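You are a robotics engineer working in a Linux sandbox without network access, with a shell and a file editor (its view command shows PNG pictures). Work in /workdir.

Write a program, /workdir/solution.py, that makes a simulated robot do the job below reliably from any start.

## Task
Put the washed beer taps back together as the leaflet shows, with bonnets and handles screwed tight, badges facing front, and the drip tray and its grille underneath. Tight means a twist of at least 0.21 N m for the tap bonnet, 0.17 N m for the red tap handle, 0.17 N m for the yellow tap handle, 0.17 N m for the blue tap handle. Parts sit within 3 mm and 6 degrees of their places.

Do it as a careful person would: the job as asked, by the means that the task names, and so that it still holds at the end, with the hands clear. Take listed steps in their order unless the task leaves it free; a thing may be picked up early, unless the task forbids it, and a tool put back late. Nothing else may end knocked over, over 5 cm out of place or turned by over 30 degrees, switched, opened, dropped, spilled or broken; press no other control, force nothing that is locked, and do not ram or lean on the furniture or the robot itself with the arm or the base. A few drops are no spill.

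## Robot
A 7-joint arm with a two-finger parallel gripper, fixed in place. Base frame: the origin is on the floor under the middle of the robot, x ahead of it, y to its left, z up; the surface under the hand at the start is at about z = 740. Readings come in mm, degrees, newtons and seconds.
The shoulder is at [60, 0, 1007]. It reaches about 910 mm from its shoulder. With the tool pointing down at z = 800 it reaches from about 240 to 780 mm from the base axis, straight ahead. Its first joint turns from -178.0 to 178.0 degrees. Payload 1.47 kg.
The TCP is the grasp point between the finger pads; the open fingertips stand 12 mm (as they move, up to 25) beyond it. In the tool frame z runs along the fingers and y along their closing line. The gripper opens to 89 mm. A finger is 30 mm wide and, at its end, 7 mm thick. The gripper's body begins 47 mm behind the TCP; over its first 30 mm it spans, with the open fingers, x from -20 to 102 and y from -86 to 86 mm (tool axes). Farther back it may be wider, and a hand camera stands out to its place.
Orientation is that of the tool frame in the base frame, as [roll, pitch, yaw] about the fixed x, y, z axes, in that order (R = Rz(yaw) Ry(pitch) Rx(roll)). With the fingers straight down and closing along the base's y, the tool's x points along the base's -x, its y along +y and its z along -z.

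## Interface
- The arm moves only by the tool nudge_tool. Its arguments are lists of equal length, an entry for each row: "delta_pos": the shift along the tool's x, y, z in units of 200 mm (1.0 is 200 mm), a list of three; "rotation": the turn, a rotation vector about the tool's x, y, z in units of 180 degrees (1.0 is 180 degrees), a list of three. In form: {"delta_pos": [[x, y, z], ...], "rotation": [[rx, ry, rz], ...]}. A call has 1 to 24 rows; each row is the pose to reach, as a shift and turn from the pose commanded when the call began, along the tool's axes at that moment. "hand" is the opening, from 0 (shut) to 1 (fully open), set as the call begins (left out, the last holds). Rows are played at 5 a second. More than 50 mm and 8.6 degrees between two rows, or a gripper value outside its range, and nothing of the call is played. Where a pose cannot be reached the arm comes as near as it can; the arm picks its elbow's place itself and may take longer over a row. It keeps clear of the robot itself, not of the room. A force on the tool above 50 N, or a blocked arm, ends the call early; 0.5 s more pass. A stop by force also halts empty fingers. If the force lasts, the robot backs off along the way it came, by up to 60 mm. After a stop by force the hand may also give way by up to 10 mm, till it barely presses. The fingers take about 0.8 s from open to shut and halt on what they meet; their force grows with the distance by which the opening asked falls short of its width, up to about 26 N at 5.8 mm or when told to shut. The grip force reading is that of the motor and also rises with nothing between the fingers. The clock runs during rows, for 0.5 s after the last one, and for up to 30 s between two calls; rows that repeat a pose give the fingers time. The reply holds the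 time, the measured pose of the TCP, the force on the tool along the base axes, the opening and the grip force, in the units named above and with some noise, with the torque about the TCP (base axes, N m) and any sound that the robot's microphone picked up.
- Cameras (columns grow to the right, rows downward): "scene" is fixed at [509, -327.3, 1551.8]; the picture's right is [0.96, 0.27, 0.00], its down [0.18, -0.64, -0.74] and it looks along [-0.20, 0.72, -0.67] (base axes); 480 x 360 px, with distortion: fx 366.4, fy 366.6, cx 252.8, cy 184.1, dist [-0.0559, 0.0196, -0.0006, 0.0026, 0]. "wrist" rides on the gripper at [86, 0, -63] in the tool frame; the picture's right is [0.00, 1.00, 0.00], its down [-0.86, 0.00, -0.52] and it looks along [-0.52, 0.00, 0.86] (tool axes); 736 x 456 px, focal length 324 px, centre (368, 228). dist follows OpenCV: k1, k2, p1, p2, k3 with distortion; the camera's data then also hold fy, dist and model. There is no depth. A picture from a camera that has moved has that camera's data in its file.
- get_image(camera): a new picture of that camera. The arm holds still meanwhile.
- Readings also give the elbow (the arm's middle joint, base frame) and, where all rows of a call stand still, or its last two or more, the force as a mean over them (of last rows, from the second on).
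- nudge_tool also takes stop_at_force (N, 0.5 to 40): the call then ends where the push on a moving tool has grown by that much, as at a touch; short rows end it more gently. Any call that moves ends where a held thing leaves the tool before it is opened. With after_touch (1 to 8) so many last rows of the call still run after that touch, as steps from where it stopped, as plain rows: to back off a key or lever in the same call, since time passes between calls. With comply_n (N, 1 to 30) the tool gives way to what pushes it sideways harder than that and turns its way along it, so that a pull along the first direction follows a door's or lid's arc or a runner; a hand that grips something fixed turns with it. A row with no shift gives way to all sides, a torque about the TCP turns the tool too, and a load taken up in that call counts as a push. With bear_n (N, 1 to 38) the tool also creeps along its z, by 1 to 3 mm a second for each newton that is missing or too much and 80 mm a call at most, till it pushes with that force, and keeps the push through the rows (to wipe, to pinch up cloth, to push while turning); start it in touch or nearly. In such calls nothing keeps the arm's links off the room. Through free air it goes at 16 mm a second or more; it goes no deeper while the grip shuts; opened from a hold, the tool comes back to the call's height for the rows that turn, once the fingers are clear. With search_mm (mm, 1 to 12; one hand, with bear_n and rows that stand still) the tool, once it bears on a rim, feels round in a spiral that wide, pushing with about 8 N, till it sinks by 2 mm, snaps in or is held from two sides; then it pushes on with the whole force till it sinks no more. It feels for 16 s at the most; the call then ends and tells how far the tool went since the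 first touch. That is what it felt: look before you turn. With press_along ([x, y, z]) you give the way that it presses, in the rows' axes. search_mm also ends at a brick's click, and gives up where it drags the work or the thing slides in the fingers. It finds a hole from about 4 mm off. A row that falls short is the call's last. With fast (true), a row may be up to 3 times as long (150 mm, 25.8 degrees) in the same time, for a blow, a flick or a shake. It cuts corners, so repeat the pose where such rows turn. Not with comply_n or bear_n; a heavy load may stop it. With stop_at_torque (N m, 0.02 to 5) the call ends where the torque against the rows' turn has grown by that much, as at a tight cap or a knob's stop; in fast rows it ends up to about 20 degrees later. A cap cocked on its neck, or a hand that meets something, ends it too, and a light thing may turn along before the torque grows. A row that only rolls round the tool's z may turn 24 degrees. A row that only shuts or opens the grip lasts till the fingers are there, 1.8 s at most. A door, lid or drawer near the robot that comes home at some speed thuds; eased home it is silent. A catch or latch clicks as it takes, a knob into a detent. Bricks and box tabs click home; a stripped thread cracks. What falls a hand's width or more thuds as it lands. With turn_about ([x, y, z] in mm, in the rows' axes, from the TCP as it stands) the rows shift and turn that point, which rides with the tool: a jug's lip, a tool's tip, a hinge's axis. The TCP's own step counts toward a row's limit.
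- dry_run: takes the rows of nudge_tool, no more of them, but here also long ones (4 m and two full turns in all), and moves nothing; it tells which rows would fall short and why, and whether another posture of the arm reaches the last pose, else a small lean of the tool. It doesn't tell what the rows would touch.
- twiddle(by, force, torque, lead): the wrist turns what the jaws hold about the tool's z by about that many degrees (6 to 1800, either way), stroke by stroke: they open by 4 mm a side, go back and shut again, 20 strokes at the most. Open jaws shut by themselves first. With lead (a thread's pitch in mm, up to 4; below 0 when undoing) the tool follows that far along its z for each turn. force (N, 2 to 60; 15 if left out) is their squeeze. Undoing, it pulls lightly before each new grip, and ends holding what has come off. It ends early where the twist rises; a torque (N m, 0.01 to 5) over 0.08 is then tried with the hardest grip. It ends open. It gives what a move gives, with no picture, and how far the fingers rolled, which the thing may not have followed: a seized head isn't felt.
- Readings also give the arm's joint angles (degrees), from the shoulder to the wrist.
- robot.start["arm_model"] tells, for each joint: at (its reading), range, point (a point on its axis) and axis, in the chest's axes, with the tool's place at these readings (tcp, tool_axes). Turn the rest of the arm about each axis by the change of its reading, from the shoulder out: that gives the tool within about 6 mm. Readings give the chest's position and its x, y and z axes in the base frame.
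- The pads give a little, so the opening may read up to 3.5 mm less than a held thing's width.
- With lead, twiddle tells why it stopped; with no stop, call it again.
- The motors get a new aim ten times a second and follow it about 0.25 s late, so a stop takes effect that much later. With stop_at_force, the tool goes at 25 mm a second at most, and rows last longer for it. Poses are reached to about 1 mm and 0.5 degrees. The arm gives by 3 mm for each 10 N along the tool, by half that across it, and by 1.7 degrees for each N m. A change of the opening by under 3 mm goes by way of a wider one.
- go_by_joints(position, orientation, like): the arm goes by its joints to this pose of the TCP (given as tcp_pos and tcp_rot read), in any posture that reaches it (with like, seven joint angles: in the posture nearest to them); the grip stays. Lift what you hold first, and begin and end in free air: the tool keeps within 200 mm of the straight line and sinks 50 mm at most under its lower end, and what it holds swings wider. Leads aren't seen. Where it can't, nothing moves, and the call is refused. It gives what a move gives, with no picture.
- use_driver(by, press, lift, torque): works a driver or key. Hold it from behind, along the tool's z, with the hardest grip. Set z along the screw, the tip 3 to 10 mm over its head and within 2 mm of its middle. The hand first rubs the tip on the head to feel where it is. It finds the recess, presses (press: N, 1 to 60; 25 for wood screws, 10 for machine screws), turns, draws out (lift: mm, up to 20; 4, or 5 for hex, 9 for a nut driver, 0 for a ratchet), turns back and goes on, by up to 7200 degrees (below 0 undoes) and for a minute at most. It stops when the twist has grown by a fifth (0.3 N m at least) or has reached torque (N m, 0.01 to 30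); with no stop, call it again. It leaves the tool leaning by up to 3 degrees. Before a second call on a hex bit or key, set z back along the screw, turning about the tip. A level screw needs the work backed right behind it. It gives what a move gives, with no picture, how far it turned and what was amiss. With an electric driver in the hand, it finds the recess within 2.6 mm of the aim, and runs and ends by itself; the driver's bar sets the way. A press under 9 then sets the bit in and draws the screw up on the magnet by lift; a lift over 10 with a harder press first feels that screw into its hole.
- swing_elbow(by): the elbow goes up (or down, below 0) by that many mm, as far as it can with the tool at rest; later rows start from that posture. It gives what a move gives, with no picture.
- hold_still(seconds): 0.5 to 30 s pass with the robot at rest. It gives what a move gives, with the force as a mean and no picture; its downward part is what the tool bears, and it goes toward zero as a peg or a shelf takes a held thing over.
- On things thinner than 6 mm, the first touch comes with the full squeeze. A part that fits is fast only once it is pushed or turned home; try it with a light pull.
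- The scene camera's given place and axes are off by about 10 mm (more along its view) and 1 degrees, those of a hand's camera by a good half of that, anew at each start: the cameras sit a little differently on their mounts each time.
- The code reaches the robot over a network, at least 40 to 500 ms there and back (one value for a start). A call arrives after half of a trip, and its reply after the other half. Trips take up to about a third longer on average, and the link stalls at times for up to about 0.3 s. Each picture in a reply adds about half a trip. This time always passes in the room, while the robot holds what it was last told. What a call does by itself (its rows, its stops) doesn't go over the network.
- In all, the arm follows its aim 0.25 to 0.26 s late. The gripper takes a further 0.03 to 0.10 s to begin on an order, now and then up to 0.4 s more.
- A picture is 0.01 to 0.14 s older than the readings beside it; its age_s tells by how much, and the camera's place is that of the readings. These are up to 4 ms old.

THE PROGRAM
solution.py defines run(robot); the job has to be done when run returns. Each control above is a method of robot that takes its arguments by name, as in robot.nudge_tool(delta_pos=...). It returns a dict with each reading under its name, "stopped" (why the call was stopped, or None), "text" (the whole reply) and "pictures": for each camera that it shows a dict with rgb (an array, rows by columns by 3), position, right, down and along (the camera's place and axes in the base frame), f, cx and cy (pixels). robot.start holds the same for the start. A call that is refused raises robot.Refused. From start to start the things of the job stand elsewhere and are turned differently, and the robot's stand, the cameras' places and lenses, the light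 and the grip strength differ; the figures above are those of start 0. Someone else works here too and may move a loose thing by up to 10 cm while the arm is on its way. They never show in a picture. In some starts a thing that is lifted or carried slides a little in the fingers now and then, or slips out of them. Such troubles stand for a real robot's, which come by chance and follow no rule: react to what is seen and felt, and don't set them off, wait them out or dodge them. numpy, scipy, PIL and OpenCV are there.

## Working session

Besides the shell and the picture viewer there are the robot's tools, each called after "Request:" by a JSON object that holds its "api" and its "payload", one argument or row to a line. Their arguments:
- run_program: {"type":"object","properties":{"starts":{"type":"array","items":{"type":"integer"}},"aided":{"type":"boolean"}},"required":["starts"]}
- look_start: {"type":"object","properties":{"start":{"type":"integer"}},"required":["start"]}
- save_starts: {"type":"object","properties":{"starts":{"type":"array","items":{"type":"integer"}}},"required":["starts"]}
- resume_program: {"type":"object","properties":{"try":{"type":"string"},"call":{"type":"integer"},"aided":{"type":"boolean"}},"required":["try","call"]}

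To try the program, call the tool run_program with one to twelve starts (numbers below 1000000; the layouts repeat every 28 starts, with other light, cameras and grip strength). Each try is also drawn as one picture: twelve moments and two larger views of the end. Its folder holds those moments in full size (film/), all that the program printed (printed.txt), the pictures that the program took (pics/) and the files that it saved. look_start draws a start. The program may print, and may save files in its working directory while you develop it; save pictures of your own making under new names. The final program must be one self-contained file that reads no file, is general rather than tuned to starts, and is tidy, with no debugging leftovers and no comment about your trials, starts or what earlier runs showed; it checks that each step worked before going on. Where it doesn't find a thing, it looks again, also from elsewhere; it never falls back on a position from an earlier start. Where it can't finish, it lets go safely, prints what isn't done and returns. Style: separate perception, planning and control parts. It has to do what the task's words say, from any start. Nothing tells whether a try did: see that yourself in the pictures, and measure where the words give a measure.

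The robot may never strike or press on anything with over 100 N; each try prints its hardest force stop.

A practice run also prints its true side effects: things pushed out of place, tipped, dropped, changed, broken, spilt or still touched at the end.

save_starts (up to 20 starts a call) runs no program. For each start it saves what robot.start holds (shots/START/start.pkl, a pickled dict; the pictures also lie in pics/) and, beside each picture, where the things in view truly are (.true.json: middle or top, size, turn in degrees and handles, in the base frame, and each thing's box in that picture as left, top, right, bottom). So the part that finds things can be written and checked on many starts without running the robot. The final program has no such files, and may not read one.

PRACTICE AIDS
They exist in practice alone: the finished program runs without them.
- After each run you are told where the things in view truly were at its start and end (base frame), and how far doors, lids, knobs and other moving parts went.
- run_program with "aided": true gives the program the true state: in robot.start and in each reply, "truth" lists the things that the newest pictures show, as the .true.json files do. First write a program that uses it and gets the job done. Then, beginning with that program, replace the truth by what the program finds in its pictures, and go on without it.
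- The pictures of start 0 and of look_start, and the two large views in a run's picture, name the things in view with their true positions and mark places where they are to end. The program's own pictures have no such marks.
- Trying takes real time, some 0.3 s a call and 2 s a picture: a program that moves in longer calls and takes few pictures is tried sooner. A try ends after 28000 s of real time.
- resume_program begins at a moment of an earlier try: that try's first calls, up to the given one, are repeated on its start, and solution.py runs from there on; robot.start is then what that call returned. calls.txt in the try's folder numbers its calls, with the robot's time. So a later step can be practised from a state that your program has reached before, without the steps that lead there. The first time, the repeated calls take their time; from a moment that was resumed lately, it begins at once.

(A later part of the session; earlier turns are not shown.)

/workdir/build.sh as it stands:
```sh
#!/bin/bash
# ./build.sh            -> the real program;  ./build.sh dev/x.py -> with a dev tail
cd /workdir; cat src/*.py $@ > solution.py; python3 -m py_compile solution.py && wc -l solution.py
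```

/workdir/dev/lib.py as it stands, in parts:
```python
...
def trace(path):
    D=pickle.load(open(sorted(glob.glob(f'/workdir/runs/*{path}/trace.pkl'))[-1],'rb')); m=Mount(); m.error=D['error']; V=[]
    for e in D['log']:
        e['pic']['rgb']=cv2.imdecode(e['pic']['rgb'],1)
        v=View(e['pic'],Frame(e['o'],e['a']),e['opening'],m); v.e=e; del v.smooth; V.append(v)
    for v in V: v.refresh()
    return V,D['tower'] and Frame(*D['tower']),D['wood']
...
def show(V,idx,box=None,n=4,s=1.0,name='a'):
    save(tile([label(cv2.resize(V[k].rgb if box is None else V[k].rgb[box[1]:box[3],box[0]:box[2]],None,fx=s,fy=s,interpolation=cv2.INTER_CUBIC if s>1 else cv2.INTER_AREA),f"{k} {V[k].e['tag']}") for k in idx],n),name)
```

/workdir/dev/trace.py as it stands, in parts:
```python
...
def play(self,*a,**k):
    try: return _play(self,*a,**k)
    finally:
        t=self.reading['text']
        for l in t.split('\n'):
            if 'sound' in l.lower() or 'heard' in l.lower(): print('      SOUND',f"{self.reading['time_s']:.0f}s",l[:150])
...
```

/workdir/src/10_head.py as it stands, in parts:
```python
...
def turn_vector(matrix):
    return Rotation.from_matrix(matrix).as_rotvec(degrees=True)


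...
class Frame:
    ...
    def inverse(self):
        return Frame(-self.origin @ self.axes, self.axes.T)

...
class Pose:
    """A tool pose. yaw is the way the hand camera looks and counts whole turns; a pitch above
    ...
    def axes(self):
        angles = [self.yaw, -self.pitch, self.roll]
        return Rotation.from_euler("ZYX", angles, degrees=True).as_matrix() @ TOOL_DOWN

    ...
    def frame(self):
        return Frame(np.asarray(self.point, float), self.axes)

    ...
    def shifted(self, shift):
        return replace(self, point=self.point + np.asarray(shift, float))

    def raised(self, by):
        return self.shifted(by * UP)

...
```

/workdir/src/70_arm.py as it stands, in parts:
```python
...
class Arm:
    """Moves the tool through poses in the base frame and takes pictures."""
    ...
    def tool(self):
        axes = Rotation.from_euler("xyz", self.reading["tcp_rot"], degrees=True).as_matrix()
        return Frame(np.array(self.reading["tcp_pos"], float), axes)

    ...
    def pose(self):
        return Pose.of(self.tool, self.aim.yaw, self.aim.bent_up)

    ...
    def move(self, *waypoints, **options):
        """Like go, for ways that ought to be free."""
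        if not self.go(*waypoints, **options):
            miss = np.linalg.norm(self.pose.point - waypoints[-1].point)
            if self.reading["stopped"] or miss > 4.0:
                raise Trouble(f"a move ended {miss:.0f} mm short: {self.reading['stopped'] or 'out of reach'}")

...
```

Request:
{"api": "run_program", "payload": {
  "starts": [138,0,1,12,21,32],
  "aided": true
}}

```text
start 138: the program ran to its end; ended at 452 s after 175 calls; force stops 0; side effects: tap handle is still touched; picture: runs/022_start138/film.png
truly, at the start (base frame, mm): ball washer middle [495.0, -85.0, 745.0], turned -140.0 degrees; seal ring middle [404.0, 163.0, 744.0], turned 114.0 degrees; brass collar middle [679.0, -234.0, 746.0], turned 59.0 degrees; red badge middle [690.0, 479.0, 785.0], turned -90.0 degrees; ball washer middle [500.0, -156.0, 745.0], turned 133.0 degrees; seal ring middle [441.0, -185.0, 744.0], turned 55.0 degrees; brass collar middle [539.0, -105.0, 746.0], turned 29.0 degrees; yellow badge middle [770.0, 479.0, 785.0], turned -90.0 degrees; ball washer middle [436.0, -36.0, 745.0], turned 12.0 degrees; seal ring middle [493.0, -236.0, 744.0], turned 94.0 degrees; brass collar middle [560.0, -149.0, 746.0], turned -77.0 degrees; blue badge middle [610.0, 478.0, 785.0], turned -90.0 degrees; drip tray middle [485.0, 182.0, 752.0], turned -93.0 degrees; drip grille middle [758.0, -147.0, 751.0], turned -93.0 degrees; tap bonnet middle [569.0, 11.0, 755.0], turned 60.0 degrees; red tap handle middle [616.0, 337.0, 796.0], turned 88.0 degrees
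truly, at the end (base frame, mm): ball washer middle [495.0, -85.0, 745.0], turned -140.0 degrees; seal ring middle [404.0, 163.0, 744.0], turned 114.0 degrees; brass collar middle [653.0, 89.0, 977.0], turned 58.0 degrees; red badge middle [690.0, 479.0, 785.0], turned -90.0 degrees; ball washer middle [500.0, -156.0, 745.0], turned 133.0 degrees; seal ring middle [441.0, -185.0, 744.0], turned 55.0 degrees; brass collar middle [539.0, -105.0, 746.0], turned 29.0 degrees; yellow badge middle [770.0, 479.0, 785.0], turned -90.0 degrees; ball washer middle [436.0, -36.0, 745.0], turned 12.0 degrees; seal ring middle [493.0, -236.0, 744.0], turned 94.0 degrees; brass collar middle [560.0, -149.0, 746.0], turned -77.0 degrees; blue badge middle [610.0, 478.0, 785.0], turned -90.0 degrees; drip tray middle [485.0, 182.0, 752.0], turned -93.0 degrees; drip grille middle [758.0, -147.0, 751.0], turned -93.0 degrees; tap bonnet middle [569.0, 11.0, 755.0], turned 60.0 degrees; red tap handle middle [616.0, 337.0, 796.0], turned 88.0 degrees
.4, -1.1] Tz 0.1 w 29.1 20.9 
   [36] 304s 720 + 180 miss [-0.7  0.4  1. ] pitch -0 F [0.6, -3.4, -0.3] Tz 0.01 w 29.1 21.4 
   [36] 311s 900 + 160 miss [-1.2  0.5  0.1] pitch -0 F [-1.9, 0.8, -0.1] Tz -0.26 w 29.2 20.9 stopped in row 14: the torque grew by the amount a
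   [36] 316s 1060 + 23 miss [ 0.8 -0.9  0.5] pitch 0 F [0.9, 1.6, -0.7] Tz -0.01 w 28.7 20.6 stopped in row 5: the torque grew by the amount as
   [36] 320s 1060 + 66 miss [-0.4 -0.6  0.1] pitch -0 F [-0.8, -0.2, 0.4] Tz 0.11 w 30.3 21.2 
collar blue cpu 96
   [38] 345s holds [ -46.5 -399.1    0. ] yaw -140 pitch -0 q [-14  50 -10  74   8  58 -65] F [1.3, 0.6, 0.0] Tz 0.01 w 18.7 20.7 
   in hand off [-0.5  0.1 -1.1] tilt 0
   [39] 359s collar rests at 0.2 F [-1.3, -0.7, 3.8] Tz 0.0 w 18.7 21.0 
handle blue cpu 97
   [41] 387s holds [-191.5  161.4   14. ] yaw -90 pitch -0 q [ 23  25  13  98  -6  57 -51] F [-0.1, 0.8, 0.1] Tz -0.02 w 24.8 20.5 
   [42] 401s blue handle meets at 4.3 off [-0.3  0.2] F [-3.2, -1.6, 2.1] Tz 0.0 w 24.8 20.8 
   [42] 405s first 180 F [-1.4, -2.6, 3.6] Tz 0.01 w 24.8 21.2 
   [42] 414s 180 + 180 miss [ 0.3  0.7 -2.1] pitch -0 F [-1.9, -4.7, 2.8] Tz -0.04 w 24.9 21.2 
   [42] 422s 360 + 180 miss [ 0.1  1.3 -2.2] pitch -0 F [-3.7, -3.6, 0.8] Tz 0.01 w 24.8 20.6 
   [42] 430s 540 + 180 miss [ 0.2  0.8 -3. ] pitch -0 F [-3.7, -4.7, 0.6] Tz 0.02 w 24.8 20.5 
   [42] 437s 720 + 180 miss [ 0.8  1.  -2.6] pitch -0 F [-3.5, -3.6, -0.1] Tz 0.07 w 24.8 21.2 
   [42] 445s 900 + 180 miss [ 1.1  0.4 -3.2] pitch -0 F [0.3, -3.3, 0.6] Tz 0.04 w 24.9 21.6 
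   [42] 451s 1080 + 15 miss [ 0.2  0.9 -3.2] pitch 0 F [-1.8, 0.2, 0.2] Tz -0.08 w 24.8 20.7 stopped in row 4: the torque grew by the amount as
Traceback (most recent call last):
  File "solution.py", line 1752, in play
    try: return _play(self,*a,**k)
                ~~~~~^^^^^^^^^^^^^
  File "solution.py", line 1332, in play
    reply = self.robot.nudge_tool(delta_pos=[(row.origin / 200).tolist() for row in rows],
Refused: row 2 steps farther than a row can; nothing moved
   [42] 451s crash F [-1.8, 0.2, 0.2] Tz -0.08 w 24.8 20.7 stopped in row 4: the torque grew by the amount as

start 0: the program ran to its end; ended at 208 s after 83 calls; force stops 0; side effects: tap bonnet is still touched; picture: runs/022_start0/film.png
truly, at the start (base frame, mm): ball washer middle [440.0, 317.0, 745.0], turned 11.0 degrees; seal ring middle [511.0, 457.0, 744.0], turned -159.0 degrees; brass collar middle [361.0, 174.0, 746.0], turned -163.0 degrees; red badge middle [86.0, 649.0, 785.0], turned -46.0 degrees; ball washer middle [478.0, 433.0, 745.0], turned 169.0 degrees; seal ring middle [341.0, 216.0, 744.0], turned -75.0 degrees; brass collar middle [389.0, 72.0, 746.0], turned -39.0 degrees; yellow badge middle [144.0, 704.0, 785.0], turned -46.0 degrees; ball washer middle [280.0, 197.0, 745.0], turned -133.0 degrees; seal ring middle [462.0, 514.0, 744.0], turned -165.0 degrees; brass collar middle [456.0, 266.0, 746.0], turned 18.0 degrees; blue badge middle [29.0, 594.0, 785.0], turned -46.0 degrees; drip tray middle [186.0, 345.0, 752.0], turned -41.0 degrees; drip grille middle [559.0, 308.0, 751.0], turned -41.0 degrees; tap bonnet middle [387.0, 265.0, 755.0], turned 136.0 degrees; red tap handle middle [182.0, 586.0, 796.0], turned -173.0 degrees
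truly, at the end (base frame, mm): ball washer middle [440.0, 317.0, 745.0], turned 11.0 degrees; seal ring middle [511.0, 457.0, 744.0], turned -159.0 degrees; brass collar middle [361.0, 174.0, 746.0], turned -163.0 degrees; red badge middle [86.0, 648.0, 785.0], turned -46.0 degrees; ball washer middle [478.0, 433.0, 745.0], turned 169.0 degrees; seal ring middle [341.0, 216.0, 744.0], turned -75.0 degrees; brass collar middle [389.0, 72.0, 746.0], turned -39.0 degrees; ball washer middle [280.0, 197.0, 745.0], turned -133.0 degrees; seal ring middle [462.0, 514.0, 744.0], turned -165.0 degrees; brass collar middle [456.0, 266.0, 746.0], turned 18.0 degrees; blue badge middle [28.0, 593.0, 785.0], turned -46.0 degrees; drip tray middle [186.0, 345.0, 752.0], turned -41.0 degrees; drip grille middle [559.0, 308.0, 751.0], turned -41.0 degrees; tap bonnet middle [363.0, 419.0, 956.0], turned 136.0 degrees; red tap handle middle [182.0, 586.0, 796.0], turned -173.0 degrees; tap bonnet middle [365.0, 315.0, 755.0], turned 149.0 degrees
tower [360.4 523.1 739.7] 45.06 mount [ 1.3 -1.  -4.9 -0.5  0.2 -0. ] missing []
badge yellow cpu 49
   [13] 104s holds [-24.3 280.8   6. ] yaw -181 pitch -30 q [ 61  45  38  84 -64  51  81] F [-0.4, -0.3, -0.2] Tz 0.0 w 58.3 25.9 
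   in hand off [-0.2  0.1 -0.1] tilt 0
   [14] 119s yellow badge rests at 0.1 F [0.2, -1.5, 4.2] Tz 0.01 w 58.3 25.7 
bonnet blue cpu 51
   [16] 149s holds [-164.  -200.7    0. ] yaw -125 pitch -0 q [ 21   6  18 138  -3  36 -59] F [-0.1, 0.1, -1.1] Tz 0.03 w 29.5 25.2 
   in hand off [-0.2 -0.3 -0.2] tilt 0
   [17] 164s bonnet meets at 4.8 off [0.4 0.5] F [1.8, -0.4, 4.6] Tz 0.01 w 29.5 25.5 
   [17] 167s first 180 F [-1.0, -2.1, 4.2] Tz 0.04 w 29.5 25.5 
   [17] 177s 180 + 180 miss [-0.3 -0.2 -2.6] pitch -0 F [2.9, 1.2, -0.1] Tz 0.0 w 29.4 25.5 
   [17] 184s 360 + 180 miss [-0.1  0.9 -2.4] pitch -0 F [3.2, -2.3, 0.9] Tz 0.02 w 29.6 26.0 
   [17] 192s 540 + 180 miss [-0.9  1.2 -2.8] pitch -0 F [2.9, -0.5, -0.2] Tz 0.03 w 29.9 26.0 
   [17] 199s 720 + 180 miss [-1.2  0.6 -2.4] pitch -0 F [2.8, -1.4, 2.1] Tz 0.01 w 29.3 25.7 
   [17] 206s 900 + 172 miss [-0.3  0.1 -2.7] pitch -0 F [0.6, 0.5, 0.1] Tz -0.18 w 29.1 25.9 stopped in row 14: the torque grew by the amount a
Traceback (most recent call last):
  File "solution.py", line 1752, in play
    try: return _play(self,*a,**k)
                ~~~~~^^^^^^^^^^^^^
  File "solution.py", line 1332, in play
    reply = self.robot.nudge_tool(delta_pos=[(row.origin / 200).tolist() for row in rows],
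Refused: row 2 steps farther than a row can; nothing moved
   [17] 206s crash F [0.6, 0.5, 0.1] Tz -0.18 w 29.1 25.9 stopped in row 14: the torque grew by the amount a

start 1: the program ran to its end; ended at 182 s after 86 calls; force stops 0; side effects: tap bonnet is still touched; picture: runs/022_start1/film.png
truly, at the start (base frame, mm): ball washer middle [387.0, 207.0, 745.0], turned 84.0 degrees; seal ring middle [405.0, 263.0, 744.0], turned 82.0 degrees; brass collar middle [580.0, 231.0, 746.0], turned 139.0 degrees; red badge middle [171.0, 641.0, 785.0], turned -45.0 degrees; ball washer middle [563.0, 450.0, 745.0], turned 120.0 degrees; seal ring middle [454.0, 184.0, 744.0], turned -59.0 degrees; brass collar middle [522.0, 518.0, 746.0], turned 24.0 degrees; yellow badge middle [228.0, 698.0, 785.0], turned -45.0 degrees; ball washer middle [445.0, 87.0, 745.0], turned 97.0 degrees; seal ring middle [150.0, 500.0, 744.0], turned 168.0 degrees; brass collar middle [647.0, 249.0, 746.0], turned -130.0 degrees; blue badge middle [115.0, 585.0, 785.0], turned -45.0 degrees; drip tray middle [266.0, 351.0, 752.0], turned -51.0 degrees; drip grille middle [664.0, 332.0, 751.0], turned -45.0 degrees; tap bonnet middle [521.0, 337.0, 755.0], turned 147.0 degrees; red tap handle middle [282.0, 641.0, 796.0], turned 134.0 degrees
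truly, at the end (base frame, mm): ball washer middle [387.0, 207.0, 745.0], turned 84.0 degrees; seal ring middle [405.0, 263.0, 744.0], turned 82.0 degrees; brass collar middle [580.0, 231.0, 746.0], turned 139.0 degrees; red badge middle [171.0, 641.0, 785.0], turned -45.0 degrees; ball washer middle [563.0, 450.0, 745.0], turned 120.0 degrees; seal ring middle [454.0, 184.0, 744.0], turned -59.0 degrees; brass collar middle [522.0, 518.0, 746.0], turned 24.0 degrees; ball washer middle [445.0, 87.0, 745.0], turned 97.0 degrees; seal ring middle [150.0, 500.0, 744.0], turned 168.0 degrees; brass collar middle [647.0, 249.0, 746.0], turned -130.0 degrees; blue badge middle [115.0, 585.0, 785.0], turned -45.0 degrees; drip tray middle [266.0, 351.0, 752.0], turned -51.0 degrees; drip grille middle [664.0, 332.0, 751.0], turned -45.0 degrees; tap bonnet middle [521.0, 337.0, 755.0], turned 147.0 degrees; red tap handle middle [282.0, 641.0, 796.0], turned 134.0 degrees; tap bonnet middle [478.0, 300.0, 755.0], turned 143.0 degrees
tower [431.2 523.  739.1] 45.04 mount [-0.1  2.7  1.9  0.5  0.   0.6] missing []
badge yellow cpu 47
   [13] 92s holds [-20.2 267.7   6. ] yaw -180 pitch -30 q [ 75  38   7  87 -38  35  62] F [-0.6, 0.3, -0.3] Tz -0.02 w 58.2 24.9 
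   in hand off [ 1.2 -0.4 -0.5] tilt 1
   [14] 105s yellow badge rests at -0.1 F [-1.5, 1.3, 2.3] Tz 0.01 w 58.2 24.4 
bonnet blue cpu 48
   [16] 128s holds [-149.7 -274.     0. ] yaw -135 pitch -0 q [ 44  21 -19 118   9  42 -70] F [-0.4, 0.9, 0.0] Tz 0.05 w 29.3 25.1 
   [17] 140s bonnet meets at 5.2 off [ 0.  -0.2] F [0.3, 2.7, 2.6] Tz -0.01 w 29.3 24.9 
   [17] 144s first 180 F [1.0, 1.6, 2.1] Tz 0.01 w 29.3 24.9 
   [17] 154s 180 + 180 miss [ 0.1 -0.5 -2.5] pitch -0 F [0.8, 3.2, -0.7] Tz 0.0 w 29.4 24.7 
   [17] 160s 360 + 180 miss [-0.5 -0.4 -2. ] pitch -0 F [1.6, 3.7, -0.4] Tz 0.05 w 28.9 24.7 
   [17] 167s 540 + 180 miss [-0.4 -1.4 -2.4] pitch -0 F [3.5, 3.9, -0.7] Tz 0.04 w 28.4 24.2 
   [17] 175s 720 + 180 miss [-0.7 -0.9 -2.1] pitch -0 F [3.5, 5.6, 0.0] Tz 0.01 w 28.6 25.3 
   [17] 182s 900 + 164 miss [-1.3  0.4 -2.8] pitch 0 F [0.4, -0.4, 0.6] Tz -0.2 w 28.8 25.3 stopped in row 14: the torque grew by the amount a
Traceback (most recent call last):
  File "solution.py", line 1752, in play
    try: return _play(self,*a,**k)
                ~~~~~^^^^^^^^^^^^^
  File "solution.py", line 1332, in play
    reply = self.robot.nudge_tool(delta_pos=[(row.origin / 200).tolist() for row in rows],
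Refused: row 2 steps farther than a row can; nothing moved
   [17] 182s crash F [0.4, -0.4, 0.6] Tz -0.2 w 28.8 25.3 stopped in row 14: the torque grew by the amount a

start 12: the program ran to its end; ended at 199 s after 89 calls; force stops 0; side effects: tap bonnet is still touched; picture: runs/022_start12/film.png
truly, at the start (base frame, mm): ball washer middle [364.0, 304.0, 745.0], turned 135.0 degrees; seal ring middle [551.0, 110.0, 744.0], turned 7.0 degrees; brass collar middle [434.0, 182.0, 746.0], turned -141.0 degrees; red badge middle [78.0, 639.0, 785.0], turned -35.0 degrees; ball washer middle [123.0, 303.0, 745.0], turned 137.0 degrees; seal ring middle [442.0, 557.0, 744.0], turned -100.0 degrees; brass collar middle [317.0, 232.0, 746.0], turned -176.0 degrees; yellow badge middle [123.0, 705.0, 785.0], turned -35.0 degrees; ball washer middle [513.0, 183.0, 745.0], turned 29.0 degrees; seal ring middle [567.0, 175.0, 744.0], turned -5.0 degrees; brass collar middle [358.0, 135.0, 746.0], turned -23.0 degrees; blue badge middle [32.0, 574.0, 785.0], turned -35.0 degrees; drip tray middle [208.0, 354.0, 752.0], turned -54.0 degrees; drip grille middle [607.0, 346.0, 751.0], turned -61.0 degrees; tap bonnet middle [411.0, 347.0, 755.0], turned 130.0 degrees; red tap handle middle [145.0, 554.0, 796.0], turned 147.0 degrees
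truly, at the end (base frame, mm): ball washer middle [364.0, 304.0, 745.0], turned 135.0 degrees; brass collar middle [434.0, 182.0, 746.0], turned -141.0 degrees; red badge middle [78.0, 639.0, 785.0], turned -35.0 degrees; ball washer middle [123.0, 303.0, 745.0], turned 137.0 degrees; seal ring middle [442.0, 557.0, 744.0], turned -100.0 degrees; brass collar middle [317.0, 232.0, 746.0], turned -176.0 degrees; ball washer middle [513.0, 183.0, 745.0], turned 29.0 degrees; seal ring middle [567.0, 175.0, 744.0], turned -5.0 degrees; brass collar middle [358.0, 135.0, 746.0], turned -23.0 degrees; blue badge middle [32.0, 573.0, 785.0], turned -35.0 degrees; drip tray middle [208.0, 354.0, 752.0], turned -54.0 degrees; drip grille middle [607.0, 346.0, 751.0], turned -61.0 degrees; tap bonnet middle [411.0, 347.0, 755.0], turned 130.0 degrees; red tap handle middle [145.0, 554.0, 796.0], turned 147.0 degrees; tap bonnet middle [363.0, 419.0, 956.0], turned 161.0 degrees; yellow tap handle middle [186.0, 617.0, 796.0], turned 147.0 degrees
tower [360.5 523.5 739.1] 45.07 mount [ 0.3  4.6  4.7  0.2  0.2 -0.3] missing ['blue badge']
badge yellow cpu 45
   [13] 93s holds [-38.9 296.4   6. ] yaw -168 pitch -30 q [ 60  42  36  89 -62  42  71] F [0.2, -0.2, 0.2] Tz -0.01 w 58.0 20.9 
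   in hand off [ 0.7  0.5 -0.3] tilt 1
   [14] 106s yellow badge rests at -0.2 F [-0.6, -1.8, 3.8] Tz -0.01 w 58.0 20.5 
bonnet blue cpu 46
   [19] 145s holds [-163.4 -224.1    0. ] yaw -145 pitch -0 q [ 15   7  21 137  -4  37 -41] F [0.1, 0.3, -1.1] Tz 0.01 w 29.6 21.0 
   [20] 158s bonnet meets at 5.2 off [-0.2 -0.2] F [-1.6, -1.8, 5.3] Tz -0.03 w 29.1 20.9 
   [20] 162s first 170 F [-1.4, -3.8, 5.2] Tz 0.03 w 28.7 20.7 
   [20] 170s 170 + 180 miss [-0.9  0.  -4.5] pitch -0 F [0.9, -2.8, 0.0] Tz 0.01 w 28.6 20.8 
   [20] 177s 350 + 180 miss [ 0.1 -0.5 -3.2] pitch -0 F [0.1, -0.3, 3.3] Tz -0.01 w 28.8 21.2 
   [20] 184s 530 + 180 miss [ 0.2 -1.2 -4.1] pitch -0 F [0.7, -1.3, 0.2] Tz -0.03 w 28.9 21.4 
   [20] 191s 710 + 180 miss [-0.4 -0.5 -4.7] pitch -0 F [0.3, -0.3, -0.6] Tz 0.0 w 29.0 21.0 
   [20] 198s 890 + 178 miss [-0.2 -0.4 -4.2] pitch 0 F [-0.7, 0.8, -1.2] Tz -0.16 w 29.0 20.5 stopped in row 14: the torque grew by the amount a
Traceback (most recent call last):
  File "solution.py", line 1752, in play
    try: return _play(self,*a,**k)
                ~~~~~^^^^^^^^^^^^^
  File "solution.py", line 1332, in play
    reply = self.robot.nudge_tool(delta_pos=[(row.origin / 200).tolist() for row in rows],
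Refused: row 2 steps farther than a row can; nothing moved
   [20] 198s crash F [-0.7, 0.8, -1.2] Tz -0.16 w 29.0 20.5 stopped in row 14: the torque grew by the amount a

start 21: the program ran to its end; ended at 451 s after 200 calls; force stops 0; side effects: tap badge on the floor; tap handle is still touched; picture: runs/022_start21/film.png
truly, at the start (base frame, mm): ball washer middle [254.0, -405.0, 745.0], turned 25.0 degrees; seal ring middle [200.0, -519.0, 744.0], turned -17.0 degrees; brass collar middle [390.0, -274.0, 746.0], turned -29.0 degrees; red badge middle [704.0, -4.0, 785.0], turned -140.0 degrees; ball washer middle [365.0, -573.0, 745.0], turned -108.0 degrees; seal ring middle [284.0, -312.0, 744.0], turned 33.0 degrees; brass collar middle [339.0, -240.0, 746.0], turned -31.0 degrees; yellow badge middle [755.0, -66.0, 785.0], turned -140.0 degrees; ball washer middle [317.0, -426.0, 745.0], turned 170.0 degrees; seal ring middle [317.0, -548.0, 744.0], turned 51.0 degrees; brass collar middle [629.0, -444.0, 746.0], turned 73.0 degrees; blue badge middle [652.0, 57.0, 785.0], turned -140.0 degrees; drip tray middle [503.0, -152.0, 752.0], turned -138.0 degrees; drip grille middle [508.0, -543.0, 751.0], turned -128.0 degrees; tap bonnet middle [401.0, -386.0, 755.0], turned 16.0 degrees; red tap handle middle [700.0, -127.0, 796.0], turned 45.0 degrees
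truly, at the end (base frame, mm): ball washer middle [254.0, -405.0, 745.0], turned 25.0 degrees; seal ring middle [200.0, -519.0, 744.0], turned -17.0 degrees; brass collar middle [524.0, -329.0, 977.0], turned -25.0 degrees; red badge middle [703.0, -4.0, 785.0], turned -140.0 degrees; ball washer middle [365.0, -573.0, 745.0], turned -108.0 degrees; seal ring middle [284.0, -312.0, 744.0], turned 33.0 degrees; brass collar middle [339.0, -240.0, 746.0], turned -31.0 degrees; yellow badge middle [620.0, 535.0, 6.0], turned -22.0 degrees; ball washer middle [317.0, -426.0, 745.0], turned 170.0 degrees; seal ring middle [317.0, -548.0, 744.0], turned 51.0 degrees; brass collar middle [629.0, -444.0, 746.0], turned 73.0 degrees; blue badge middle [652.0, 58.0, 785.0], turned -140.0 degrees; drip tray middle [503.0, -152.0, 752.0], turned -138.0 degrees; drip grille middle [508.0, -543.0, 751.0], turned -128.0 degrees; tap bonnet middle [525.0, -328.0, 956.0], turned 61.0 degrees; red tap handle middle [699.0, -127.0, 796.0], turned 45.0 degrees
-0 F [-0.5, -4.0, -0.3] Tz 0.01 w 29.2 27.8 
   [41] 323s 720 + 180 miss [ 0.3  1.2 -0.8] pitch -0 F [2.1, -4.6, -0.9] Tz 0.03 w 29.0 27.8 
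   [41] 330s 900 + 172 miss [1.2 1.3 1.3] pitch -0 F [0.3, 0.6, 0.2] Tz -0.18 w 28.9 27.6 stopped in row 14: the torque grew by the amount a
   [41] 334s 1072 + 11 miss [ 0.2 -0.3  0.1] pitch -0 F [0.0, 1.1, -0.7] Tz -0.06 w 29.3 27.3 stopped in row 4: the torque grew by the amount as
   [41] 338s 1072 + 66 miss [ 0.2 -0.1 -0.1] pitch -0 F [0.7, -0.9, 0.6] Tz -0.03 w 28.8 27.8 
collar blue cpu 105
   [43] 357s holds [-205.4 -133.7    0. ] yaw -115 pitch -0 q [-25  11 -14 137   5  32 -64] F [0.7, -0.5, -0.1] Tz 0.0 w 18.7 27.9 
   in hand off [-0.3 -0.4  0.1] tilt 0
   [44] 369s collar rests at 0.1 F [-1.0, 1.0, 4.4] Tz -0.01 w 18.7 28.1 
handle blue cpu 106
   [46] 393s holds [-165.3  190.5   14. ] yaw -85 pitch -0 q [ -6  28  -1  93   0  59 -58] F [-0.2, -0.1, -0.8] Tz 0.04 w 24.6 27.6 
   [47] 405s blue handle meets at 4.4 off [-0.3  0.3] F [1.2, 0.5, 5.4] Tz 0.0 w 24.6 28.0 
   [47] 408s first 180 F [2.8, -0.5, 5.0] Tz 0.01 w 24.6 27.7 
   [47] 417s 180 + 180 miss [-1.8 -0.2 -3.8] pitch -0 F [4.7, 0.3, 0.8] Tz 0.04 w 24.7 28.1 
   [47] 424s 360 + 180 miss [-1.6  0.4 -5. ] pitch -0 F [3.2, 0.2, -0.1] Tz 0.01 w 24.7 27.7 
   [47] 431s 540 + 180 miss [-1.6 -0.4 -4.4] pitch -0 F [3.1, 0.6, 0.9] Tz 0.0 w 24.8 27.8 
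   [47] 438s 720 + 180 miss [-2.5 -0.2 -4. ] pitch -0 F [4.3, 0.0, 0.6] Tz 0.03 w 24.5 27.4 
   [47] 445s 900 + 180 miss [-1.5 -0.1 -4.1] pitch -0 F [4.3, 0.0, 1.6] Tz 0.03 w 24.7 28.0 
   [47] 451s 1080 + 19 miss [-1.9 -0.5 -3.9] pitch 0 F [-0.1, -0.8, 1.0] Tz 0.0 w 24.9 27.5 stopped in row 5: the torque grew by the amount as
Traceback (most recent call last):
  File "solution.py", line 1752, in play
    try: return _play(self,*a,**k)
                ~~~~~^^^^^^^^^^^^^
  File "solution.py", line 1332, in play
    reply = self.robot.nudge_tool(delta_pos=[(row.origin / 200).tolist() for row in rows],
Refused: row 2 steps farther than a row can; nothing moved
   [47] 451s crash F [-0.1, -0.8, 1.0] Tz 0.0 w 24.9 27.5 stopped in row 5: the torque grew by the amount as

start 32: the program ran to its end; ended at 296 s after 150 calls; force stops 0; side effects: tap handle is still touched; picture: runs/022_start32/film.png
truly, at the start (base frame, mm): ball washer middle [586.0, 25.0, 745.0], turned -134.0 degrees; seal ring middle [483.0, -241.0, 744.0], turned -79.0 degrees; brass collar middle [393.0, -87.0, 746.0], turned -58.0 degrees; red badge middle [484.0, 431.0, 785.0], turned -85.0 degrees; ball washer middle [620.0, -247.0, 745.0], turned 50.0 degrees; seal ring middle [307.0, -71.0, 744.0], turned 168.0 degrees; brass collar middle [466.0, -5.0, 746.0], turned -122.0 degrees; yellow badge middle [564.0, 438.0, 785.0], turned -85.0 degrees; ball washer middle [413.0, -134.0, 745.0], turned 43.0 degrees; seal ring middle [419.0, -20.0, 744.0], turned 40.0 degrees; brass collar middle [435.0, -223.0, 746.0], turned -151.0 degrees; blue badge middle [405.0, 425.0, 785.0], turned -85.0 degrees; drip tray middle [383.0, 160.0, 752.0], turned -88.0 degrees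; drip grille middle [652.0, -103.0, 751.0], turned -90.0 degrees; tap bonnet middle [546.0, -23.0, 755.0], turned 55.0 degrees; red tap handle middle [410.0, 344.0, 796.0], turned 147.0 degrees
truly, at the end (base frame, mm): ball washer middle [586.0, 25.0, 745.0], turned -134.0 degrees; seal ring middle [483.0, -241.0, 744.0], turned -79.0 degrees; brass collar middle [393.0, -87.0, 746.0], turned -58.0 degrees; red badge middle [484.0, 431.0, 785.0], turned -85.0 degrees; ball washer middle [620.0, -247.0, 745.0], turned 50.0 degrees; seal ring middle [307.0, -71.0, 744.0], turned 168.0 degrees; brass collar middle [466.0, -5.0, 746.0], turned -122.0 degrees; yellow badge middle [625.0, 165.0, 993.0], turned -90.0 degrees; ball washer middle [413.0, -134.0, 745.0], turned 43.0 degrees; seal ring middle [419.0, -20.0, 744.0], turned 40.0 degrees; brass collar middle [552.0, 89.0, 977.0], turned -151.0 degrees; blue badge middle [405.0, 425.0, 785.0], turned -85.0 degrees; drip tray middle [383.0, 160.0, 752.0], turned -88.0 degrees; drip grille middle [652.0, -103.0, 751.0], turned -90.0 degrees; tap bonnet middle [546.0, -23.0, 755.0], turned 55.0 degrees; red tap handle middle [410.0, 344.0, 796.0], turned 147.0 degrees
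 [16] 172s 850 + 170 miss [ 1.3 -0.6  0.8] pitch -0 F [2.2, -2.0, 0.8] Tz 0.03 w 30.0 18.9 
   [16] 178s 1020 + 47 miss [0.9 0.7 0.9] pitch -1 F [-0.5, -0.1, 1.4] Tz -0.2 w 29.8 19.8 stopped in row 7: the torque grew by the amount as
   [16] 181s 1067 + 29 miss [0.8 0.4 0.1] pitch -0 F [0.5, -0.6, -0.4] Tz 0.02 w 29.5 19.7 stopped in row 4: the torque grew by the amount as
   [16] 185s 1067 + 66 miss [ 0.2 -0.6  0.2] pitch -0 F [0.3, 0.3, 0.1] Tz 0.17 w 29.7 19.9 
collar blue cpu 46
   [18] 207s holds [-190.3 -388.8    0. ] yaw -150 pitch -0 q [  0  13 -31 136  12  34 -70] F [-0.2, 0.3, -0.4] Tz 0.01 w 17.9 20.3 
   in hand off [ 1.3 -0.  -0.3] tilt 0
   [19] 219s collar rests at -0.2 F [0.5, -0.5, 0.7] Tz 0.01 w 17.9 20.2 stopped in row 7: the force on the tool changed by
handle blue cpu 48
   [21] 240s holds [-278.5  158.6   14. ] yaw -70 pitch -0 q [ 36  -1  12 133   0  48 -61] F [0.4, -0.4, -0.4] Tz 0.02 w 25.0 19.2 
   [22] 251s blue handle meets at 4.4 off [ 0.2 -0.2] F [5.3, 2.2, 2.7] Tz -0.02 w 25.0 19.9 
   [22] 254s first 180 F [4.9, 1.7, 2.3] Tz 0.0 w 25.0 20.0 
   [22] 263s 180 + 180 miss [-1.9 -0.9 -3.2] pitch -0 F [4.0, 1.7, 0.0] Tz -0.01 w 24.2 19.9 
   [22] 270s 360 + 180 miss [-1.  -1.3 -3.5] pitch -0 F [4.0, 2.8, 0.4] Tz 0.01 w 24.1 20.1 
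   [22] 277s 540 + 180 miss [-1.9 -1.7 -3.4] pitch -0 F [4.8, 3.7, -0.8] Tz 0.05 w 24.2 19.7 
   [22] 284s 720 + 180 miss [-1.5 -1.  -5. ] pitch -0 F [3.4, 2.1, 0.0] Tz 0.02 w 24.1 19.4 
   [22] 291s 900 + 180 miss [-2.  -0.1 -3.3] pitch -0 F [5.9, 1.0, 0.2] Tz 0.06 w 23.8 19.5 
   [22] 296s 1080 + 17 miss [-2.4 -0.9 -3.9] pitch 0 F [0.1, 0.4, -0.1] Tz -0.04 w 24.5 19.9 stopped in row 5: the torque grew by the amount as
Traceback (most recent call last):
  File "solution.py", line 1752, in play
    try: return _play(self,*a,**k)
                ~~~~~^^^^^^^^^^^^^
  File "solution.py", line 1332, in play
    reply = self.robot.nudge_tool(delta_pos=[(row.origin / 200).tolist() for row in rows],
Refused: row 2 steps farther than a row can; nothing moved
   [22] 296s crash F [0.1, 0.4, -0.1] Tz -0.04 w 24.5 19.9 stopped in row 5: the torque grew by the amount as
```

```bash
cd /workdir
head -14 runs/022_start21/printed.txt | cut -c1-220; echo; head -12 runs/022_start138/printed.txt | cut -c1-220; grep -h "SOUND\|catches\|searched" runs/022*/printed.txt | cut -c1-400 | head
```

```text
tower [ 629.5 -325.5  739.7] -45.05 mount [ 0.8 -9.5 -2.2 -0.5 -0.6 -0.6] missing ['blue badge']
badge yellow cpu 53
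   [14] 104s holds [-94.1 272.1   6. ] yaw -185 pitch -30 q [ 13  38 -17  88 -21  37  67] F [0.2, -0.1, 0.5] Tz 0.02 w 57.9 28.0 
      SOUND 109s heard: thud, thud, thud, thud
   [14] 109s TROUBLE it slipped out of the fingers at [-39.2   0.3 334.1] F [-0.8, -0.1, -0.6] Tz -0.01 w 0.2 22.5 stopped in row 16: the held thing left the tool; t
badge yellow cpu 77
   [27] 170s TROUBLE none is in sight and within reach at [-109.7 -189.3  329.9] F [-0.9, 0.3, -0.2] Tz 0.0 w 88.7 0.1 
badge yellow cpu 103
   [38] 228s TROUBLE none is in sight and within reach at [-110.4 -191.5  330. ] F [-0.7, 0.1, -0.7] Tz 0.01 w 88.7 0.2 
not done: badge yellow
bonnet blue cpu 103
   [40] 276s holds [-117.6 -203.9    0. ] yaw -125 pitch -0 q [-35  21 -14 117   7  42 -63] F [0.1, -0.1, -1.4] Tz 0.01 w 29.5 27.9 
   in hand off [-1.3 -0.2 -0.4] tilt 1
   [41] 290s bonnet meets at 5.1 off [0.6 1.2] F [0.8, -0.3, -0.3] Tz -0.04 w 29.5 27.9 stopped in row 7: the force on the tool changed by

tower [725.3 165.7 738.8] 0.03 mount [-1.5 -2.2 -8.1  0.1  0.3  0.2] missing []
badge yellow cpu 45
   [11] 49s TROUBLE none is in sight and within reach at [-111.4 -190.2  330. ] F [0.1, 0.7, -0.5] Tz 0.0 w 88.8 0.0 
badge yellow cpu 75
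   [22] 129s TROUBLE none is in sight and within reach at [-108.9 -191.   330.7] F [0.0, 0.1, -0.5] Tz -0.03 w 88.8 0.1 
badge yellow cpu 94
   [33] 206s TROUBLE none is in sight and within reach at [-111.1 -190.3  330.5] F [0.0, -0.6, -0.5] Tz 0.03 w 88.8 0.1 
not done: badge yellow
bonnet blue cpu 94
   [35] 252s holds [-128.2 -247.9    0. ] yaw -130 pitch -0 q [  1  25 -10 110   6  45 -63] F [-0.5, 0.6, -1.7] Tz -0.03 w 29.8 20.9 
   [36] 268s bonnet meets at 3.6 off [-0.6  0.5] F [-1.1, 1.6, -1.3] Tz 0.01 w 29.3 21.0 stopped in row 7: the force on the tool changed by
   [36] 272s first 180 F [0.2, -2.3, -2.3] Tz 0.02 w 29.3 20.5 
      SOUND 109s heard: thud, thud, thud, thud
```

```bash
cd /workdir && cat > dev/x4.py <<'E'
def run(robot):
    np.set_printoptions(precision=2,suppress=True,linewidth=200)
    f=open('log.txt','w')
    arm=Arm(robot)
    def n(t): 
        m=arm.aim.frame.inverse()@arm.tool
        print(t,arm.pose.point-arm.aim.point,'rot',turn_vector(arm.tool.axes@arm.aim.axes.T),file=f)
    P=Pose(np.array([560.,100,1060]),-110.)
    arm.play([arm.aim]*2); n('start')
    arm.move(P); n('arrive')
    for k in range(2): arm.play([P]*4); n('wait')
    for d in ([30,0,0],[-30,0,0],[0,30,0],[0,-30,0],[0,0,30],[0,0,-30]):
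        arm.move(P.shifted(d)); arm.move(P); n(f'from {d}')
    arm.play([P]*6); n('wait')
    for k in range(1,7): arm.move(P.shifted([0.3*k,0,0])); n(f'x step {k}')
    for k in range(5,-1,-1): arm.move(P.shifted([0.3*k,0,0])); n(f'x step {k}')
    for k in range(1,5): arm.move(P.shifted([0,0.4*k,0])); n(f'y step {k}')
    for k in range(1,6): arm.move(P.raised(-10*k),step=5.); n(f'down {k}')
    arm.move(P); n('up')
    for k in range(2):
        arm.move(replace(P,yaw=P.yaw-150)); n('roll -'); arm.move(P); n('roll +')
    arm.play([P]*6); n('wait')
    for Q in (Pose(np.array([400.,-200,800]),-150.),Pose(np.array([600.,300,1060]),-160.,-30.)):
        arm.move(Q.raised(40)); n('other'); arm.play([arm.aim]*6); n('wait'); arm.move(Q,step=5.); n('down')
    print(arm.reading['text'],file=f)
    f.close()
E
./build.sh dev/x4.py
```

```text
1758 solution.py
```

Request:
{"api": "run_program", "payload": {
  "starts": [32],
  "aided": true
}}

```text
start 32: the program crashed; ended at 66 s after 48 calls; force stops 1, the hardest at 68 N; side effects: none; picture: runs/023_start32/film.png
truly, at the start (base frame, mm): ball washer middle [586.0, 25.0, 745.0], turned -134.0 degrees; seal ring middle [483.0, -241.0, 744.0], turned -79.0 degrees; brass collar middle [393.0, -87.0, 746.0], turned -58.0 degrees; red badge middle [484.0, 431.0, 785.0], turned -85.0 degrees; ball washer middle [620.0, -247.0, 745.0], turned 50.0 degrees; seal ring middle [307.0, -71.0, 744.0], turned 168.0 degrees; brass collar middle [466.0, -5.0, 746.0], turned -122.0 degrees; yellow badge middle [564.0, 438.0, 785.0], turned -85.0 degrees; ball washer middle [413.0, -134.0, 745.0], turned 43.0 degrees; seal ring middle [419.0, -20.0, 744.0], turned 40.0 degrees; brass collar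 middle [435.0, -223.0, 746.0], turned -151.0 degrees; blue badge middle [405.0, 425.0, 785.0], turned -85.0 degrees; drip tray middle [383.0, 160.0, 752.0], turned -88.0 degrees; drip grille middle [652.0, -103.0, 751.0], turned -90.0 degrees; tap bonnet middle [546.0, -23.0, 755.0], turned 55.0 degrees; red tap handle middle [410.0, 344.0, 796.0], turned 147.0 degrees
truly, at the end (base frame, mm): ball washer middle [586.0, 25.0, 745.0], turned -134.0 degrees; seal ring middle [483.0, -241.0, 744.0], turned -79.0 degrees; brass collar middle [393.0, -87.0, 746.0], turned -58.0 degrees; red badge middle [484.0, 431.0, 785.0], turned -85.0 degrees; ball washer middle [620.0, -247.0, 745.0], turned 50.0 degrees; seal ring middle [307.0, -71.0, 744.0], turned 168.0 degrees; brass collar middle [466.0, -5.0, 746.0], turned -122.0 degrees; yellow badge middle [564.0, 438.0, 785.0], turned -85.0 degrees; ball washer middle [413.0, -134.0, 745.0], turned 43.0 degrees; seal ring middle [419.0, -20.0, 744.0], turned 40.0 degrees; brass collar middle [435.0, -223.0, 746.0], turned -151.0 degrees; blue badge middle [405.0, 425.0, 785.0], turned -85.0 degrees; drip tray middle [383.0, 160.0, 752.0], turned -88.0 degrees; drip grille middle [652.0, -103.0, 751.0], turned -90.0 degrees; tap bonnet middle [546.0, -23.0, 755.0], turned 55.0 degrees; red tap handle middle [410.0, 344.0, 796.0], turned 147.0 degrees
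Traceback (most recent call last):
  File "solution.py", line 1756, in run
    arm.move(Q.raised(40)); n('other'); arm.play([arm.aim]*6); n('wait'); arm.move(Q,step=5.); n('down')
    ~~~~~~~~^^^^^^^^^^^^^^
  File "solution.py", line 1372, in move
    raise Trouble(f"a move ended {miss:.0f} mm short: {self.reading['stopped'] or 'out of reach'}")
<run_path>.Trouble: a move ended 207 mm short: stopped in row 12: the force on the tool passed its limit at 68 N (the readings are from after the stop); the commanded pose is now the measured one
```

```bash
cd /workdir && ls runs/023_start32; cat runs/023_start32/log.txt
```

```text
calls.txt
film
film.png
log.txt
pics
printed.txt
solution.py
start [ 0.1  0.  -0.1] rot [0. 0. 0.]
arrive [-0.1 -0.5 -0.3] rot [0.07 0.19 0.2 ]
wait [-0.2 -0.4 -0.1] rot [0.16 0.15 0.3 ]
wait [-0.2 -0.4 -0.2] rot [0.16 0.15 0.3 ]
from [30, 0, 0] [ 0.8 -1.1  0.3] rot [0.16 0.15 0.3 ]
from [-30, 0, 0] [ 2.3 -0.9 -0.7] rot [0.1  0.28 0.2 ]
from [0, 30, 0] [ 1.6 -1.4 -1.1] rot [-0.06  0.13 -0.1 ]
from [0, -30, 0] [ 0.5 -1.4  0. ] rot [-0.06  0.13 -0.  ]
from [0, 0, 30] [-1.7 -1.6  1.4] rot [-0.06  0.13 -0.  ]
from [0, 0, -30] [ 0.6 -0.6  1.2] rot [ 0.  0. -0.]
wait [ 0.6 -0.7  0.7] rot [-0.06  0.13 -0.  ]
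x step 1 [ 0.2 -0.7 -0.4] rot [-0.06  0.13 -0.  ]
x step 2 [-0.1 -0.7 -0.3] rot [-0.06  0.13 -0.  ]
x step 3 [ 0.4  0.1 -0.1] rot [-0.06  0.13 -0.  ]
x step 4 [ 0.   0.1 -0.1] rot [ 0.03  0.09 -0.  ]
x step 5 [ 0.8  0.5 -1.2] rot [-0.06  0.13 -0.  ]
x step 6 [ 0.4  0.4 -0.3] rot [ 0.03  0.09 -0.  ]
x step 5 [ 0.7  0.4 -0.4] rot [-0.06  0.13 -0.  ]
x step 4 [ 0.2 -0.3 -0.3] rot [-0.06  0.13 -0.  ]
x step 3 [ 0.5 -0.3 -0.3] rot [-0.06  0.13 -0.  ]
x step 2 [ 0.8 -0.3 -0.3] rot [-0.06  0.13 -0.  ]
x step 1 [-0.5  0.3  0.4] rot [-0.06  0.13 -0.  ]
x step 0 [-0.1  0.3  0.5] rot [-0.06  0.13 -0.  ]
y step 1 [-0.1 -0.1  0.5] rot [-0.06  0.13 -0.  ]
y step 2 [0.6 0.  0.9] rot [-0.06  0.13 -0.  ]
y step 3 [ 0.  -0.3  0.4] rot [-0.06  0.13 -0.  ]
y step 4 [-0.8  0.  -0.8] rot [-0.06  0.13 -0.  ]
down 1 [0.2 0.2 0. ] rot [-0.06  0.13 -0.  ]
down 2 [ 0.3  0.3 -1. ] rot [-0.06  0.13 -0.  ]
down 3 [ 1.   0.6 -0.6] rot [-0.06  0.13 -0.  ]
down 4 [ 1.5  0.4 -0.5] rot [-0.06  0.13 -0.  ]
down 5 [ 1.   0.2 -0.2] rot [-0.06  0.13 -0.  ]
up [ 2.   0.6 -0.9] rot [ 0.  0. -0.]
roll - [ 0.1 -0.3 -0.7] rot [ 0.21 -0.06  0.1 ]
roll + [-0.1 -0.4  0.7] rot [-0.19  0.07 -0.  ]
roll - [ 1.4 -0.1 -0.2] rot [ 0.02 -0.1   0.  ]
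roll + [ 1.  -0.4 -0.7] rot [ 0.03  0.09 -0.  ]
wait [ 1.1 -0.3 -0.6] rot [ 0.03  0.09 -0.1 ]
other [-0.5  0.8  0. ] rot [0.04 0.14 0.2 ]
wait [-0.3  1.1  0.1] rot [0.04 0.14 0.2 ]
down [-0.4  0.   0.5] rot [0.04 0.14 0.2 ]
```

```bash
cd /workdir && cat > dev/q2.py <<'E'
exec(open('dev/lib.py').read())
V,tower,wood=trace('022_start21')
show(V,[2,3,4,13,14,15],None,3,0.6)
E
python dev/q2.py
```

```text
(no output)
```

View /workdir/v/a.png

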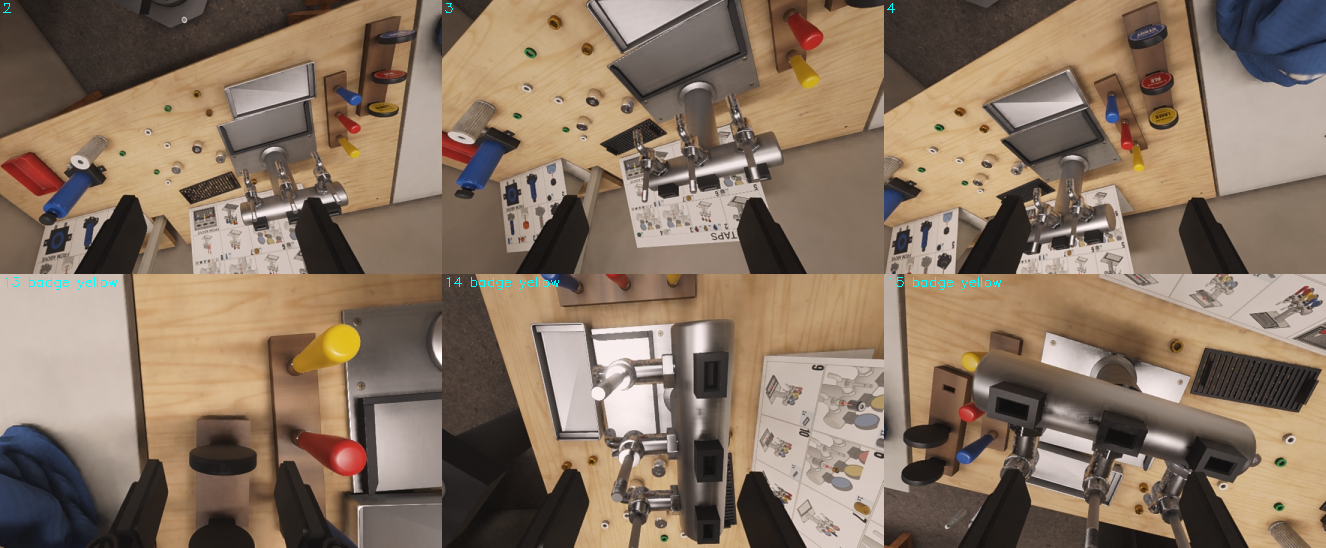

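```bash
cd /workdir && cat > dev/x4.py <<'E'
def run(robot):
    np.set_printoptions(precision=2,suppress=True,linewidth=200)
    f=open('log.txt','w')
    arm=Arm(robot); D={}
    def n(t): D.setdefault(t,[]).append(np.r_[arm.pose.point-arm.aim.point,arm.reading['joint angles']])
    P=Pose(np.array([460.,100,1100]),-110.)
    arm.move(P)
    for k in range(14):
        arm.move(P.raised(-20),step=10.); n('updown'); arm.move(P,step=10.); n('updown')
    for k in range(16):
        arm.move(P.shifted([0.2*(k%2),0,0])); n('tiny')
    for k in range(10):
        arm.play([arm.aim]*2); n('still')
    for k in range(14):
        arm.move(P.shifted([60,0,0]),P,rest=3); n('loop')
    for k in range(10):
        arm.move(P.raised(-2*(k+1)),step=1.0,stop_at_force=8); n('slow')
    for t in D: print(t,'\n',np.array(D[t]).T[:3 if t!='updown' else 7].round(1),file=f)
    f.close()
E
./build.sh dev/x4.py
```

```text
1751 solution.py
```

Request:
{"api": "run_program", "payload": {
  "starts": [32]
}}

```text
start 32: the program ran to its end; ended at 101 s after 79 calls; force stops 0; side effects: none; picture: runs/024_start32/film.png
truly, at the start (base frame, mm): ball washer middle [586.0, 25.0, 745.0], turned -134.0 degrees; seal ring middle [483.0, -241.0, 744.0], turned -79.0 degrees; brass collar middle [393.0, -87.0, 746.0], turned -58.0 degrees; red badge middle [484.0, 431.0, 785.0], turned -85.0 degrees; ball washer middle [620.0, -247.0, 745.0], turned 50.0 degrees; seal ring middle [307.0, -71.0, 744.0], turned 168.0 degrees; brass collar middle [466.0, -5.0, 746.0], turned -122.0 degrees; yellow badge middle [564.0, 438.0, 785.0], turned -85.0 degrees; ball washer middle [413.0, -134.0, 745.0], turned 43.0 degrees; seal ring middle [419.0, -20.0, 744.0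], turned 40.0 degrees; brass collar middle [435.0, -223.0, 746.0], turned -151.0 degrees; blue badge middle [405.0, 425.0, 785.0], turned -85.0 degrees; drip tray middle [383.0, 160.0, 752.0], turned -88.0 degrees; drip grille middle [652.0, -103.0, 751.0], turned -90.0 degrees; tap bonnet middle [546.0, -23.0, 755.0], turned 55.0 degrees; red tap handle middle [410.0, 344.0, 796.0], turned 147.0 degrees
truly, at the end (base frame, mm): ball washer middle [586.0, 25.0, 745.0], turned -134.0 degrees; seal ring middle [483.0, -241.0, 744.0], turned -79.0 degrees; brass collar middle [393.0, -87.0, 746.0], turned -58.0 degrees; red badge middle [484.0, 431.0, 785.0], turned -85.0 degrees; ball washer middle [620.0, -247.0, 745.0], turned 50.0 degrees; seal ring middle [307.0, -71.0, 744.0], turned 168.0 degrees; brass collar middle [466.0, -5.0, 746.0], turned -122.0 degrees; yellow badge middle [564.0, 438.0, 785.0], turned -85.0 degrees; ball washer middle [413.0, -134.0, 745.0], turned 43.0 degrees; seal ring middle [419.0, -20.0, 744.0], turned 40.0 degrees; brass collar middle [435.0, -223.0, 746.0], turned -151.0 degrees; blue badge middle [405.0, 425.0, 785.0], turned -85.0 degrees; drip tray middle [383.0, 160.0, 752.0], turned -88.0 degrees; drip grille middle [652.0, -103.0, 751.0], turned -90.0 degrees; tap bonnet middle [546.0, -23.0, 755.0], turned 55.0 degrees; red tap handle middle [410.0, 344.0, 796.0], turned 147.0 degrees
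```

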